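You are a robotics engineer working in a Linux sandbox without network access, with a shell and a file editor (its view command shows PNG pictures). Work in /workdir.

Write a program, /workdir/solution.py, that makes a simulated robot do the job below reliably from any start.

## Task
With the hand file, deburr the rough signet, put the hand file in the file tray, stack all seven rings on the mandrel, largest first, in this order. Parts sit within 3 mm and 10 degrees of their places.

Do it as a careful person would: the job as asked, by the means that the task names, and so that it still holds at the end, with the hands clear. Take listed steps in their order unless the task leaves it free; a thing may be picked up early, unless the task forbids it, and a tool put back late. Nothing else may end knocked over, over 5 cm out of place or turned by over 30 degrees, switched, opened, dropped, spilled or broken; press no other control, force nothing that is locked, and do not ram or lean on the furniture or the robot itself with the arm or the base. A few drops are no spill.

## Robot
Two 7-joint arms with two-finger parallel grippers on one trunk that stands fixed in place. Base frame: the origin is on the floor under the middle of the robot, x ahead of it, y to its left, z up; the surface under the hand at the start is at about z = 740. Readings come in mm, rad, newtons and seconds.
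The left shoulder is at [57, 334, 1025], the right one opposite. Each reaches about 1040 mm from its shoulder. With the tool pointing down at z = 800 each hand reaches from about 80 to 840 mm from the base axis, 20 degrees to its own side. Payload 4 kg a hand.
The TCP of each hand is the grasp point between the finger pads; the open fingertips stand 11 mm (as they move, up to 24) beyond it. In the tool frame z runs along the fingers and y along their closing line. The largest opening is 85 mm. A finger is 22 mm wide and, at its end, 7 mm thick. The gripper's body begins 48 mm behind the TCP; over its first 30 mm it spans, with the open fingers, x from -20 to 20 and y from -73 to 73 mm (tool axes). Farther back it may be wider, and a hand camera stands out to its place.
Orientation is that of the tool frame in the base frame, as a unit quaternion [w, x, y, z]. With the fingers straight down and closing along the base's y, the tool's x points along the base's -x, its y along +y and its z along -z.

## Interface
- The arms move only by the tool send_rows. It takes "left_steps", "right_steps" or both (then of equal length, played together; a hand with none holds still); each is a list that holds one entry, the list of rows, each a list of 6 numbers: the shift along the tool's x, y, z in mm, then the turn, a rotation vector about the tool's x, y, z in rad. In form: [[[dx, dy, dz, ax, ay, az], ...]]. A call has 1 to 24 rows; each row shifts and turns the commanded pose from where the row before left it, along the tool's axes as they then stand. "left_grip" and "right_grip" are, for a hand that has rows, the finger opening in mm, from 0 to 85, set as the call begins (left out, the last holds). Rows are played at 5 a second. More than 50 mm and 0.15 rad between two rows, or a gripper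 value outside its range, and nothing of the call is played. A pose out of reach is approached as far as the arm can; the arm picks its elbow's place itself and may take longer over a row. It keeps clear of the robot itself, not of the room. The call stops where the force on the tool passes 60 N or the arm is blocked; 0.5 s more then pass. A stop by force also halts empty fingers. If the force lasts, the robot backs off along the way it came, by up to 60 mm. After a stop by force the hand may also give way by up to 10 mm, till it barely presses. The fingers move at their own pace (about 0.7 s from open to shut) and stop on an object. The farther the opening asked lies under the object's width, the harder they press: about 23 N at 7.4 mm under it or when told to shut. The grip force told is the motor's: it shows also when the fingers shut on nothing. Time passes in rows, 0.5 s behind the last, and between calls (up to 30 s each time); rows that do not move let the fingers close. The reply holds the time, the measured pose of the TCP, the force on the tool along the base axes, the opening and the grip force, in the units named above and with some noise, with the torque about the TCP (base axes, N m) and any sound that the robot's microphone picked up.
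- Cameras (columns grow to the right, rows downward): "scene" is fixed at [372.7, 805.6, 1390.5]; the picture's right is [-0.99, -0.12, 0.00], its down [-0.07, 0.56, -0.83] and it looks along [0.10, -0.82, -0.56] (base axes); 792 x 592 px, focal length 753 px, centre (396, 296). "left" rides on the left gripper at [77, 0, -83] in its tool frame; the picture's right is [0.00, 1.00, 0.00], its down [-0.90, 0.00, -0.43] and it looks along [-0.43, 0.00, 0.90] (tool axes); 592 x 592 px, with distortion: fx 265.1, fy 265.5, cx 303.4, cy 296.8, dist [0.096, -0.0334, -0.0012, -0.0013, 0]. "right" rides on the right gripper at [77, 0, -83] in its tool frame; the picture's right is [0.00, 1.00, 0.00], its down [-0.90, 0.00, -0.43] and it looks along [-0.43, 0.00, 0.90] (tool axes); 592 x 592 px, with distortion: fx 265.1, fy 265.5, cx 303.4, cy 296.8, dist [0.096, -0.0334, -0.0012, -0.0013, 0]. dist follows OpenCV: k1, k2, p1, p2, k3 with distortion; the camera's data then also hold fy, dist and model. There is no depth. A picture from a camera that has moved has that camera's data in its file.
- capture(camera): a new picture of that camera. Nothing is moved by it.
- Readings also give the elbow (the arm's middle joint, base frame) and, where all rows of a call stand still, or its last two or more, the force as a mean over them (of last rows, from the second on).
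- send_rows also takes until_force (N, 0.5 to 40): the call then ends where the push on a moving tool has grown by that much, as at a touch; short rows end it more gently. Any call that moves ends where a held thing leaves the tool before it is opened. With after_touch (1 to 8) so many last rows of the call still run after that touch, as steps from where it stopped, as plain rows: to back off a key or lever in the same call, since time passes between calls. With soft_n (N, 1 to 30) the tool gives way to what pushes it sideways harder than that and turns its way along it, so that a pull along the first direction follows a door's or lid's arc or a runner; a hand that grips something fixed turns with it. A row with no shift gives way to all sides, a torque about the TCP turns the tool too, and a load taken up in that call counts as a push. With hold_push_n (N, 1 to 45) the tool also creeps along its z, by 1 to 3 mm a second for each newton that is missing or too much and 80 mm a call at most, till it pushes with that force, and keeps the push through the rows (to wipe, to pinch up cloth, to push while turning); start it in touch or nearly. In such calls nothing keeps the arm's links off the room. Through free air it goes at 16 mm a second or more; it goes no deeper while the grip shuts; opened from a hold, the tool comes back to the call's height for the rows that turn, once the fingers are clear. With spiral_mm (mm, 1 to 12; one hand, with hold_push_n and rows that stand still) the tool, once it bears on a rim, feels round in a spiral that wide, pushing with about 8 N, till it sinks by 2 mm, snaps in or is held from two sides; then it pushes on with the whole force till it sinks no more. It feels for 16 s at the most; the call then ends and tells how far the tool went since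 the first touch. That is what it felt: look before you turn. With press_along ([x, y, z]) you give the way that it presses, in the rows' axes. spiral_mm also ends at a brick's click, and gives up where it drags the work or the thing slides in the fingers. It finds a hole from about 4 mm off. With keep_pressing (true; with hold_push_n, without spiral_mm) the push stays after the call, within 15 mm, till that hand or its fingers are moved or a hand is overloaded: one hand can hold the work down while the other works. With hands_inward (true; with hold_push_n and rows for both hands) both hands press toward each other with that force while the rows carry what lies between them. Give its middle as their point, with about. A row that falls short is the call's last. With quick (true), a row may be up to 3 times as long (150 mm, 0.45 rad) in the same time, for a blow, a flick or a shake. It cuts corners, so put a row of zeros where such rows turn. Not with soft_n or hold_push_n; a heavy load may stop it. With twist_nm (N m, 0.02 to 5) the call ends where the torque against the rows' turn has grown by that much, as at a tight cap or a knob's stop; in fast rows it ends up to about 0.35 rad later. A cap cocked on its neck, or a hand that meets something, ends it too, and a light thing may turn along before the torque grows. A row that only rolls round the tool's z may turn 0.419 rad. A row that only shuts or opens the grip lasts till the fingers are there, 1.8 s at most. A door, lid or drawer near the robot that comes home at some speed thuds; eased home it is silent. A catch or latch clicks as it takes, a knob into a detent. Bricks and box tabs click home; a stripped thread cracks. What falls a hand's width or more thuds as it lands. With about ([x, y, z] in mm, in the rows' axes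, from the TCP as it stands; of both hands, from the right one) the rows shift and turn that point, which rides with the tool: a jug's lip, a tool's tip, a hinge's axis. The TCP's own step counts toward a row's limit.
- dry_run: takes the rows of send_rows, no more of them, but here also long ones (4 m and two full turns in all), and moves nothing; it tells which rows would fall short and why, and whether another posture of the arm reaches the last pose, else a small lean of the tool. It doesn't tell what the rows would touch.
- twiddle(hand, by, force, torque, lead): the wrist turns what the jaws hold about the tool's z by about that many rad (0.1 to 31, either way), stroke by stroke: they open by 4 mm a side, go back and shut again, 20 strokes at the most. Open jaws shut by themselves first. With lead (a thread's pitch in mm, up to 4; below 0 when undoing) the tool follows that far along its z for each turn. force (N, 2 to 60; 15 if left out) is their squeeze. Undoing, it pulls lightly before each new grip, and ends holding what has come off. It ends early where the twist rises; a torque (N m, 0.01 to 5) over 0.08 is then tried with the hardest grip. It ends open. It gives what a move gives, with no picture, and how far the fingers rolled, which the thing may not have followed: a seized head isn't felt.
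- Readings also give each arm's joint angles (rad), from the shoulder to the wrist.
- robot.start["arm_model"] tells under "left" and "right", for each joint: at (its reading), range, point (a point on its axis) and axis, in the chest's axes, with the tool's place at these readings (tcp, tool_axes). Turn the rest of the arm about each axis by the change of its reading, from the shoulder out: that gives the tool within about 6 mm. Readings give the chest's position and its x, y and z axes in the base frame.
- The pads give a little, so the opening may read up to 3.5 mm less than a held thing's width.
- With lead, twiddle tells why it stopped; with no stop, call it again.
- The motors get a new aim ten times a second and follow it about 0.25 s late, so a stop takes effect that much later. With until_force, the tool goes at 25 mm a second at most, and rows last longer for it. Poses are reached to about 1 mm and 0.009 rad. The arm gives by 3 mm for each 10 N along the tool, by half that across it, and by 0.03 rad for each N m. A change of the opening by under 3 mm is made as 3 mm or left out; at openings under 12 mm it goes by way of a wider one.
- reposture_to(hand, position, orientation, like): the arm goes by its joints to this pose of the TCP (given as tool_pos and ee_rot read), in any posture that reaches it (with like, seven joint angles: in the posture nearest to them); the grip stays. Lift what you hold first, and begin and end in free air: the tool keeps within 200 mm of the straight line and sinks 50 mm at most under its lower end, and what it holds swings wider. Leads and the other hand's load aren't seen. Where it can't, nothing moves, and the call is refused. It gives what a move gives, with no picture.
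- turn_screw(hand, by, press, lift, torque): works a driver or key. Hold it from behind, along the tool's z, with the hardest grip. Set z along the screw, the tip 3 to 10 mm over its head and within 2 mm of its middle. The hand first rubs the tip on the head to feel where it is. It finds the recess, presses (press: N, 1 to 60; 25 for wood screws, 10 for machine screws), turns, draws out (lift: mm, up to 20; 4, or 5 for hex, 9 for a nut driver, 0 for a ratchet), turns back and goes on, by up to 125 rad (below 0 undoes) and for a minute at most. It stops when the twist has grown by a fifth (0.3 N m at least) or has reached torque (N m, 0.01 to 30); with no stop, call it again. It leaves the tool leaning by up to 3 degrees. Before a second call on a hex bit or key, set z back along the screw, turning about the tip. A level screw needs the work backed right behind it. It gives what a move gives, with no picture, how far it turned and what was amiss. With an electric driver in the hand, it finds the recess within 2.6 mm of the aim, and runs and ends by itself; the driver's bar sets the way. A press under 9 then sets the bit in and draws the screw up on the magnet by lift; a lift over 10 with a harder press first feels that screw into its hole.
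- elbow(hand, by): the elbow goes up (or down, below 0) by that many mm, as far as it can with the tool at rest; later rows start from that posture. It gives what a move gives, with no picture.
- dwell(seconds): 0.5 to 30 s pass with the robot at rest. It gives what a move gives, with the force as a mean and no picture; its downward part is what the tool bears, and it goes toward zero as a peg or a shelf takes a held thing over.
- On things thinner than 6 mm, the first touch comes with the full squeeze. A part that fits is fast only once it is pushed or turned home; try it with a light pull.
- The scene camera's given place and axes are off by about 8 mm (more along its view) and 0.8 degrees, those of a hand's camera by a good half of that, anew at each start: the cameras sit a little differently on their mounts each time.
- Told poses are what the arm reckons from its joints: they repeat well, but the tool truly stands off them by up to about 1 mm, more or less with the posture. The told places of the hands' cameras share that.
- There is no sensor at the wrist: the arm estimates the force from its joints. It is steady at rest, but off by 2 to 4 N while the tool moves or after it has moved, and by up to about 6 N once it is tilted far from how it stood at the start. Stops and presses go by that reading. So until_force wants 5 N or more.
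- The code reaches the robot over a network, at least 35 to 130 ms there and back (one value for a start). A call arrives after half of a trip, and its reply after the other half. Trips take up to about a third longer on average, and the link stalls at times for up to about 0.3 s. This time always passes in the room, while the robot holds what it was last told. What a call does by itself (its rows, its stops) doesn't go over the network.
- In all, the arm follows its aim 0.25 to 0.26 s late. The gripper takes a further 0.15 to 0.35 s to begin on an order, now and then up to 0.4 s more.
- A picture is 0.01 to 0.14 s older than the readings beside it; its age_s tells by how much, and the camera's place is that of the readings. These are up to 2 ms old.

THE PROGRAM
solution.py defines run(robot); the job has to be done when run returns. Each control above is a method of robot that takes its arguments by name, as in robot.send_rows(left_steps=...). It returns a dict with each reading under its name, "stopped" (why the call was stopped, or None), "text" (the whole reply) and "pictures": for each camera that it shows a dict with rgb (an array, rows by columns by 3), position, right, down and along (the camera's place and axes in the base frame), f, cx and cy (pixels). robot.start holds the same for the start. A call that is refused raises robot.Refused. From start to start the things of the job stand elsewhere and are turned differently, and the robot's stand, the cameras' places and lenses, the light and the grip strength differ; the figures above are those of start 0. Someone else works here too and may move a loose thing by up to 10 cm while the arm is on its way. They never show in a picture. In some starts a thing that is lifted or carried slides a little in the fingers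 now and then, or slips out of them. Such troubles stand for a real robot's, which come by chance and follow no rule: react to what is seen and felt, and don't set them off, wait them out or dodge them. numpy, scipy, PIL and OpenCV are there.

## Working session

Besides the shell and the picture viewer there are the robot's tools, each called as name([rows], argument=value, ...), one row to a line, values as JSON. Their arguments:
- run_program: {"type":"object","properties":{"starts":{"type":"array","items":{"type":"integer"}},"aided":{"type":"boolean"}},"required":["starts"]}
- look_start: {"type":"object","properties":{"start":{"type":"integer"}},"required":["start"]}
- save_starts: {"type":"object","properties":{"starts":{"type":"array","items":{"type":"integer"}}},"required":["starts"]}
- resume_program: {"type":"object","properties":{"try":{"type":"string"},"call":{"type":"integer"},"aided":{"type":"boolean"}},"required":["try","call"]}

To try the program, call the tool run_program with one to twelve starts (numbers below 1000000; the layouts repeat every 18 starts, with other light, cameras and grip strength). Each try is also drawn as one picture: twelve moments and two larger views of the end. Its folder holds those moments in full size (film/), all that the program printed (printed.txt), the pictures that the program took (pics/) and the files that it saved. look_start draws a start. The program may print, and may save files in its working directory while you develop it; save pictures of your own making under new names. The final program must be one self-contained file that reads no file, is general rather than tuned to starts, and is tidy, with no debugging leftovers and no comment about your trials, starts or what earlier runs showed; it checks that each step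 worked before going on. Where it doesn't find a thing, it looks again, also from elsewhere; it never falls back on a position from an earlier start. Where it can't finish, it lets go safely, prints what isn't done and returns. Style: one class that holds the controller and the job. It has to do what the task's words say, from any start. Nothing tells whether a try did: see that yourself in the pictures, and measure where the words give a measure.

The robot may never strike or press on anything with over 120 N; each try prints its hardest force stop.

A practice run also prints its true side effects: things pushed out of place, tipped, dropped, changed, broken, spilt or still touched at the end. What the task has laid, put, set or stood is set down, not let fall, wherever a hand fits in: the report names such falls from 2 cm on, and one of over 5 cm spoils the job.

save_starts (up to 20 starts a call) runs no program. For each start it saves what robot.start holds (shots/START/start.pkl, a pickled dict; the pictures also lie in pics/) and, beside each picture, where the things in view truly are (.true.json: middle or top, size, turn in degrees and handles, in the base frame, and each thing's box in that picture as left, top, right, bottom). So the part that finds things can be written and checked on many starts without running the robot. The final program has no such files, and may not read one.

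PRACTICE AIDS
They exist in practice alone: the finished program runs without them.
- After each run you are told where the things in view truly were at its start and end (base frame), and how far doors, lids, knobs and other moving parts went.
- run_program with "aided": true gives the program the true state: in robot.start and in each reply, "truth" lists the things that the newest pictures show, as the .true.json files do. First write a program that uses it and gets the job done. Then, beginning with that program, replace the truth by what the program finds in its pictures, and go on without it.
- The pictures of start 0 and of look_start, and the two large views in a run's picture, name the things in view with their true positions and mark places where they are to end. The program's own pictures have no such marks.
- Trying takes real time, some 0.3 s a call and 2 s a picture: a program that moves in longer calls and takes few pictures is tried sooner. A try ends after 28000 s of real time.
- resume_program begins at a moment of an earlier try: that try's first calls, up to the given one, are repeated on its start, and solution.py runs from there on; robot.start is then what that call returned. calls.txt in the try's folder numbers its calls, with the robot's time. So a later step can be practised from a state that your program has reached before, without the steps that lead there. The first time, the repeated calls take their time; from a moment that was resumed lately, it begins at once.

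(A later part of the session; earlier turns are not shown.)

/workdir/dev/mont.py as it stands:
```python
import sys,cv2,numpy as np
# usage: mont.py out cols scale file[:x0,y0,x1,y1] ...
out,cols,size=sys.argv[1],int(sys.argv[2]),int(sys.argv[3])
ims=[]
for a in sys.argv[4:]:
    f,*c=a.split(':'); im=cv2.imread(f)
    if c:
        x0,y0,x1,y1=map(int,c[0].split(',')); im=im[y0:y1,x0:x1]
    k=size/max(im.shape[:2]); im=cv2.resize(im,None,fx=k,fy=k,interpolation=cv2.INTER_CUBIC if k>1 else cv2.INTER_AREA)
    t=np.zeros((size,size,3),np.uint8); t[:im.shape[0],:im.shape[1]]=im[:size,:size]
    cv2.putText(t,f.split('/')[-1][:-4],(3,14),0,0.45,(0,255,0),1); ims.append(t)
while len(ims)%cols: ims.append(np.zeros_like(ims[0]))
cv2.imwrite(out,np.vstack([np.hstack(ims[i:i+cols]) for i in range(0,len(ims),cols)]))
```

run_program(starts=[0])

```text
start 0: the program ran to its end; ended at 531 s after 349 calls; force stops 0; side effects: none; picture: runs/024_start0/film.png
truly, at the start (base frame, mm): hand file middle [629.0, -117.0, 748.0], turned -138.0 degrees; rough signet middle [664.0, 37.0, 745.0], turned 29.0 degrees; file tray top [380.0, 40.0, 744.0], turned -90.0 degrees; filigree ring middle [596.0, 136.0, 745.0], turned 130.0 degrees; filigree ring middle [534.0, 32.0, 745.0], turned -98.0 degrees; filigree ring middle [555.0, 230.0, 745.0], turned 15.0 degrees; plain band middle [557.0, 279.0, 745.0], turned -51.0 degrees; filigree ring middle [601.0, 311.0, 745.0], turned -15.0 degrees; filigree ring middle [608.0, 185.0, 745.0], turned -68.0 degrees; brooch case middle [470.0, 365.0, 754.0], turned -84.0 degrees; file tray middle [380.0, 40.0, 747.0], turned -90.0 degrees; casket lid middle [525.0, -325.0, 756.0], turned -2.0 degrees; tin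 middle [570.0, 365.0, 752.0], turned -90.0 degrees; teal box lid flap middle [510.0, 439.0, 741.0], turned to 0.0 degrees (shut 90.0, open 0.0)
truly, at the end (base frame, mm): hand file middle [629.0, -117.0, 748.0], turned -138.0 degrees; rough signet middle [664.0, 37.0, 745.0], turned 29.0 degrees; file tray top [380.0, 40.0, 744.0], turned -90.0 degrees; filigree ring middle [585.0, 60.0, 767.0], turned 127.0 degrees; filigree ring middle [585.0, 60.0, 782.0], turned -175.0 degrees; filigree ring middle [555.0, 230.0, 745.0], turned 15.0 degrees; plain band middle [557.0, 279.0, 745.0], turned -51.0 degrees; filigree ring middle [601.0, 311.0, 745.0], turned -15.0 degrees; filigree ring middle [608.0, 185.0, 745.0], turned -68.0 degrees; brooch case middle [470.0, 365.0, 754.0], turned -84.0 degrees; velvet liner middle [520.0, -438.0, 754.0], turned 1.0 degrees; silver casket middle [513.0, -590.0, 772.0], turned -90.0 degrees; casket lid middle [525.0, -325.0, 756.0], turned -2.0 degrees; tin middle [570.0, 365.0, 752.0], turned -90.0 degrees
truly, parts that move: teal box lid flap turns from 90 (shut) to 0 (open) degrees: 0 at the start, 0 to 0 on the way, 0 at the end; teal box right lid wing turns from 90 (shut) to 0 (open) degrees: 0 at the start, 0 to 0 on the way, 0 at the end; teal box lid turns from 90 (shut) to 0 (open) degrees: 0 at the start, 0 to 0 on the way, 0 at the end; teal box right back ear turns from 90 (shut) to 0 (open) degrees: 0 at the start, 0 to 0 on the way, 0 at the end; teal box left lid wing turns from 90 (shut) to 0 (open) degrees: 0 at the start, 0 to 0 on the way, 0 at the end
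nts [-0.34, 0.864, -0.965, 1.616, 0.346, 0.611, 0.764] 26.8
inhand 0.58 [0.18 2.02] -0.0 base 0.58 [-0.16 -0.33] err [-1.13 -0.24 -0.19  0.04 -0.17]
above False [ 1.17  0.91 16.5  -0.02 -0.06] [ 1.2 -5.3  0.4]
seat True [ 0.17  0.01 -0.4   0.06 -0.08] [ 0.6 -3.5  3.2]
after [np.float64(0.15), np.float64(0.31), np.float64(0.46), np.float64(0.47), np.float64(0.38), np.float64(0.15), np.float64(-0.04)]
plan 1 2.39 left [527.15  31.73 767.92   0.    33.  ] -75.0
seen 1 1.0 [-0.08  0.17] -0.0
down [-0.56 -0.1   0.08 -0.03  0.1 ] [-1.8 -3.1  1.6]
grip 25.5 0.26 22.6 [-1.9 -3.3  1.6]
joints [1.173, 0.867, 0.576, 1.969, 0.161, -0.01, -1.026]
joints [-0.337, 0.864, -0.956, 1.613, 0.319, 0.613, 0.791] 25.2
inhand 0.45 [-0.9   0.67] -0.0 base 0.58 [-0.29 -0.39] err [-0.38 -0.86 -0.41 -0.31  0.2 ]
above False [ 0.23  0.88 16.39  0.16  0.18] [ 2.2 -4.1 -0.2]
seat True [ 0.23  0.28  0.79  0.03 -0.02] [ 2.8 -2.5  1.5]
after [np.float64(0.08), np.float64(0.28), np.float64(0.41), np.float64(0.44), np.float64(0.4), np.float64(0.2), np.float64(0.02)]
plan 2 inf left [667.35  30.36 767.92 118.35  33.  ] 118.35
SETBACK 136.0 the left hand fell short of its aim
{2: (0.97, array([663.88,  36.87])), 6: (0.94, array([607.33, 184.93])), 3: (0.94, array([555.11, 230.4 ])), 5: (0.93, array([600.6 , 310.77])), 4: (0.9, array([556.49, 278.53]))}
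plan 2 inf left [667.34  30.39 767.92 118.16  33.  ] 118.16
SETBACK 216.6 the left hand fell short of its aim
{2: (0.96, array([663.86,  36.92])), 3: (0.94, array([555.14, 230.5 ])), 6: (0.94, array([607.31, 185.05])), 5: (0.93, array([600.57, 310.75])), 4: (0.91, array([556.45, 278.6 ]))}
plan 2 inf left [667.39  30.48 767.92 118.71  33.  ] 118.71
SETBACK 297.4 the left hand fell short of its aim
{2: (0.96, array([663.86,  36.8 ])), 3: (0.94, array([555.06, 230.34])), 6: (0.93, array([607.31, 184.91])), 5: (0.91, array([600.57, 310.59])), 4: (0.91, array([556.45, 278.47]))}
plan 2 inf left [667.34  30.34 767.92 118.3   33.  ] 118.3
SETBACK 377.9 the left hand fell short of its aim
{2: (0.96, array([663.76,  36.84])), 6: (0.94, array([607.24, 184.95])), 5: (0.92, array([600.47, 310.72])), 3: (0.92, array([555.1 , 230.43])), 4: (0.9, array([556.44, 278.56]))}
plan 2 inf left [667.29  30.39 767.92 118.69  33.  ] 118.69
SETBACK 460.0 the left hand fell short of its aim
{2: (0.96, array([663.84,  36.82])), 6: (0.94, array([607.32, 184.9 ])), 5: (0.93, array([600.61, 310.71])), 3: (0.93, array([555.18, 230.36])), 4: (0.87, array([556.51, 278.49]))}
```

```bash
cd /workdir; cat runs/024_start0/printed.txt; ls runs/024_start0/pics | grep png | tr '\n' ' '
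```

```text
[585.1   60.09] {1: 0.98, 2: 0.97, 0: 0.97, 3: 0.94, 6: 0.94, 5: 0.93, 4: 0.9}
plan 0 0.05 left [593.24 143.05 767.92 -70.    33.  ] -75.0
seen 0 0.99 [-0.04  0.03] 0.0
down [ 1.    0.52  0.38 -0.18 -0.09] [-1.5 -3.7  2.2]
grip 26.8 0.1 22.8 [-1.4 -3.6  2.3]
joints [-0.424, 1.059, -0.812, 1.728, 0.435, 0.344, 0.85]
joints [-0.34, 0.864, -0.965, 1.616, 0.346, 0.611, 0.764] 26.8
inhand 0.58 [0.18 2.02] -0.0 base 0.58 [-0.16 -0.33] err [-1.13 -0.24 -0.19  0.04 -0.17]
above False [ 1.17  0.91 16.5  -0.02 -0.06] [ 1.2 -5.3  0.4]
seat True [ 0.17  0.01 -0.4   0.06 -0.08] [ 0.6 -3.5  3.2]
after [np.float64(0.15), np.float64(0.31), np.float64(0.46), np.float64(0.47), np.float64(0.38), np.float64(0.15), np.float64(-0.04)]
plan 1 2.39 left [527.15  31.73 767.92   0.    33.  ] -75.0
seen 1 1.0 [-0.08  0.17] -0.0
down [-0.56 -0.1   0.08 -0.03  0.1 ] [-1.8 -3.1  1.6]
grip 25.5 0.26 22.6 [-1.9 -3.3  1.6]
joints [1.173, 0.867, 0.576, 1.969, 0.161, -0.01, -1.026]
joints [-0.337, 0.864, -0.956, 1.613, 0.319, 0.613, 0.791] 25.2
inhand 0.45 [-0.9   0.67] -0.0 base 0.58 [-0.29 -0.39] err [-0.38 -0.86 -0.41 -0.31  0.2 ]
above False [ 0.23  0.88 16.39  0.16  0.18] [ 2.2 -4.1 -0.2]
seat True [ 0.23  0.28  0.79  0.03 -0.02] [ 2.8 -2.5  1.5]
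after [np.float64(0.08), np.float64(0.28), np.float64(0.41), np.float64(0.44), np.float64(0.4), np.float64(0.2), np.float64(0.02)]
plan 2 inf left [667.35  30.36 767.92 118.35  33.  ] 118.35
SETBACK 136.0 the left hand fell short of its aim
{2: (0.97, array([663.88,  36.87])), 6: (0.94, array([607.33, 184.93])), 3: (0.94, array([555.11, 230.4 ])), 5: (0.93, array([600.6 , 310.77])), 4: (0.9, array([556.49, 278.53]))}
plan 2 inf left [667.34  30.39 767.92 118.16  33.  ] 118.16
SETBACK 216.6 the left hand fell short of its aim
{2: (0.96, array([663.86,  36.92])), 3: (0.94, array([555.14, 230.5 ])), 6: (0.94, array([607.31, 185.05])), 5: (0.93, array([600.57, 310.75])), 4: (0.91, array([556.45, 278.6 ]))}
plan 2 inf left [667.39  30.48 767.92 118.71  33.  ] 118.71
SETBACK 297.4 the left hand fell short of its aim
{2: (0.96, array([663.86,  36.8 ])), 3: (0.94, array([555.06, 230.34])), 6: (0.93, array([607.31, 184.91])), 5: (0.91, array([600.57, 310.59])), 4: (0.91, array([556.45, 278.47]))}
plan 2 inf left [667.34  30.34 767.92 118.3   33.  ] 118.3
SETBACK 377.9 the left hand fell short of its aim
{2: (0.96, array([663.76,  36.84])), 6: (0.94, array([607.24, 184.95])), 5: (0.92, array([600.47, 310.72])), 3: (0.92, array([555.1 , 230.43])), 4: (0.9, array([556.44, 278.56]))}
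plan 2 inf left [667.29  30.39 767.92 118.69  33.  ] 118.69
SETBACK 460.0 the left hand fell short of its aim
{2: (0.96, array([663.84,  36.82])), 6: (0.94, array([607.32, 184.9 ])), 5: (0.93, array([600.61, 310.71])), 3: (0.93, array([555.18, 230.36])), 4: (0.87, array([556.51, 278.49]))}
000_left.png 000_right.png 000_scene.png 005_left.png 007_left.png 010_left.png 015_left.png 019_left.png 021_left.png 023_left.png 026_left.png 028_left.png 032_right.png 035_right.png 038_right.png 043_right.png 047_right.png 049_right.png 051_right.png 054_right.png 056_right.png 061_left.png 070_left.png 073_left.png 075_left.png 079_left.png 084_left.png 092_left.png 095_left.png 097_left.png 101_left.png 113_left.png 115_left.png 119_left.png 123_left.png 127_left.png 129_left.png 131_left.png 133_left.png 136_left.png 139_right.png 141_right.png 145_right.png 149_right.png 152_right.png 155_right.png 157_right.png 159_right.png 161_right.png 173_left.png 175_left.png 178_left.png 183_left.png 186_left.png 188_left.png 190_left.png 193_left.png 195_left.png 198_right.png 200_right.png 204_right.png 208_right.png 211_right.png 213_right.png 215_right.png 218_right.png 220_right.png 231_left.png 234_left.png 237_left.png 241_left.png 244_left.png 246_left.png 248_left.png 251_left.png 253_left.png 256_right.png 258_right.png 261_right.png 265_right.png 269_right.png 271_right.png 273_right.png 275_right.png 277_right.png 289_left.png 291_left.png 294_left.png 298_left.png 301_left.png 303_left.png 305_left.png 308_left.png 310_left.png 313_right.png 315_right.png 318_right.png 322_right.png 326_right.png 328_right.png 330_right.png 332_right.png 334_right.png 345_left.png 347_left.png 350_left.png 354_left.png 358_left.png 360_left.png 362_left.png 364_left.png 366_left.png 369_right.png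 371_right.png 374_right.png 379_right.png 382_right.png 384_right.png 386_right.png 388_right.png 390_right.png 
```

```bash
cd /workdir/runs/024_start0/pics; c=":213,240,413,440"; python /workdir/dev/mont.py /tmp/a.png 4 400 070_left.png$c 073_left.png$c 075_left.png$c 079_left.png$c 092_left.png$c 095_left.png$c 097_left.png$c 101_left.png$c
```

```text
(no output)
```

View /tmp/a.png

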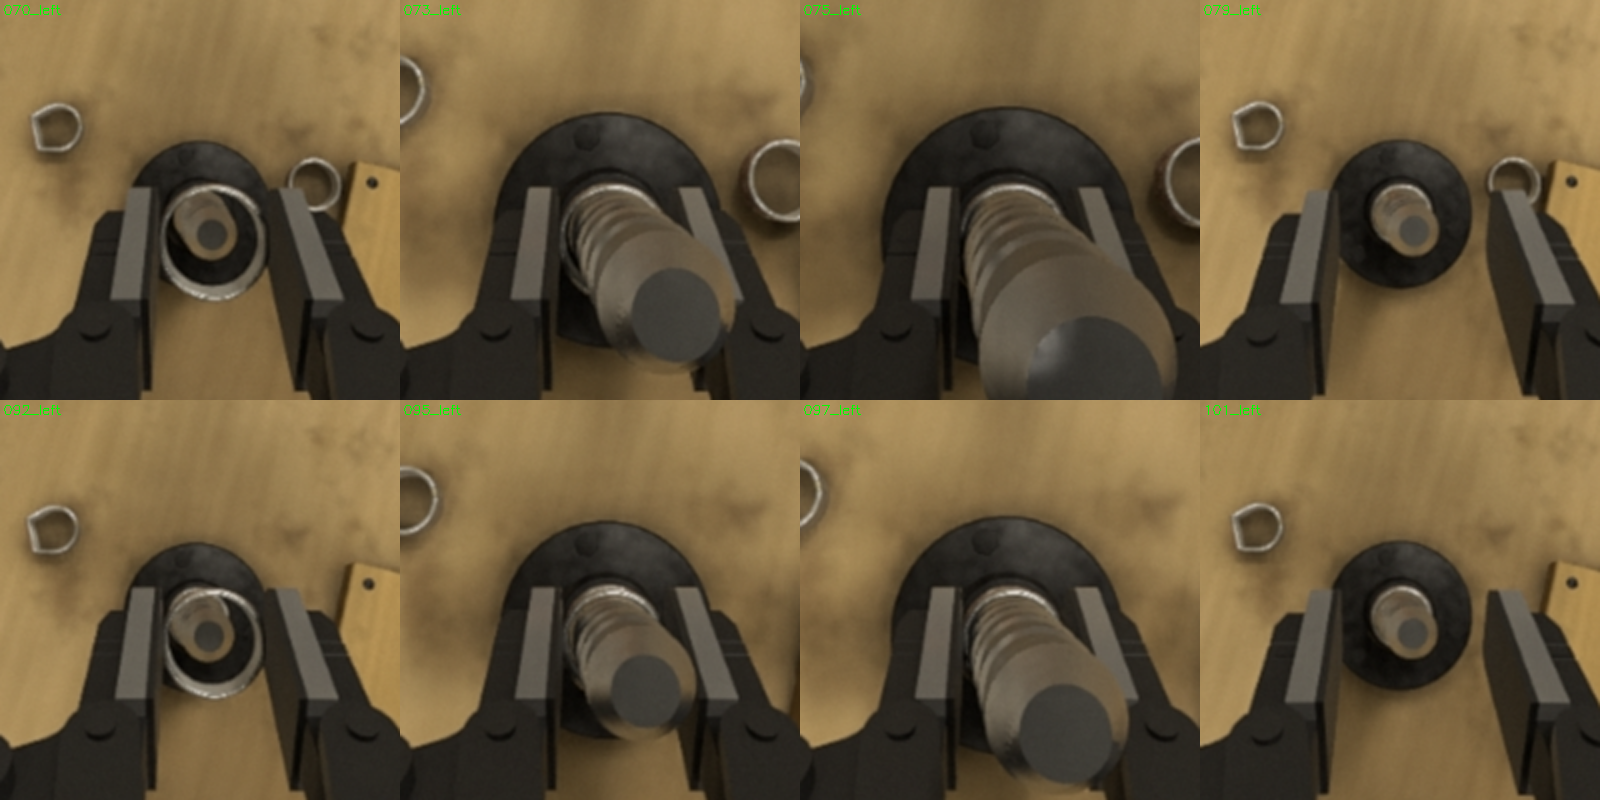

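```bash
cd /workdir; ls runs | tr '\n' ' '; ls pics | head -30; for d in runs/00[1-6]*; do echo $d $(ls $d/pics | grep -c png); done; head -30 dev/e2.py
```

```text
002_start0 003_start1 004_start1 005_start1 006_start1 007_start1 008_start1 009_start1 010_start1 011_start4 012_start12 013_start12 014_start12 015_start12 016_start12 017_start12 018_start12 019_start12 020_start1 020_start12 021_start0 021_start11 021_start16 021_start17 021_start2 021_start3 021_start6 021_start9 022_start0 023_start0 024_start0 runs/002_start0 12
runs/003_start1 14
runs/004_start1 16
runs/005_start1 9
runs/006_start1 8
def run(robot):
    b=B(robot)
    h='left'
    sg=np.array(b.truth('rough signet')[0]['centre'])
    print(sg)
    b.go('right',[400,-400,1095])
    b.go(h,sg+[0,0,200],DOWN)
    for a in [0,60,120,180,240]:
        R=Rz(np.radians(a))@DOWN
        b.go(h,sg+[0,0,60],R)
        b.go(h,sg+R@[-0,0,-28],R); robot.capture(camera=h)
    b.go(h,sg+[0,0,200],Rz(2)@DOWN)
    b.go(h,sg+[0,0,250],DOWN)
    # card
    R=Ry(-0.7)@DOWN
    for y in [-140,-20,100]:
        b.go(h,[790,y,960],R); robot.capture(camera=h)
    for y in [100,-20,-140]:
        b.go(h,[760,y,885],R); robot.capture(camera=h)
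    b.go(h,[600,0,1000],R)
```

```bash
cd /workdir; ls runs/003_start1/pics runs/004_start1/pics | grep png | tr '\n' ' '; cd runs/003_start1/pics; python /workdir/dev/mont.py /tmp/a.png 3 560 $(ls *left.png | tail -6)
```

```text
000_left.png 000_right.png 000_scene.png 006_left.png 010_left.png 013_left.png 017_left.png 020_left.png 026_left.png 028_left.png 030_left.png 033_left.png 035_left.png 037_left.png 000_left.png 000_right.png 000_scene.png 007_right.png 008_left.png 010_right.png 014_right.png 015_left.png 018_right.png 019_left.png 026_left.png 029_left.png 032_left.png 036_left.png 044_right.png 050_right.png 
```

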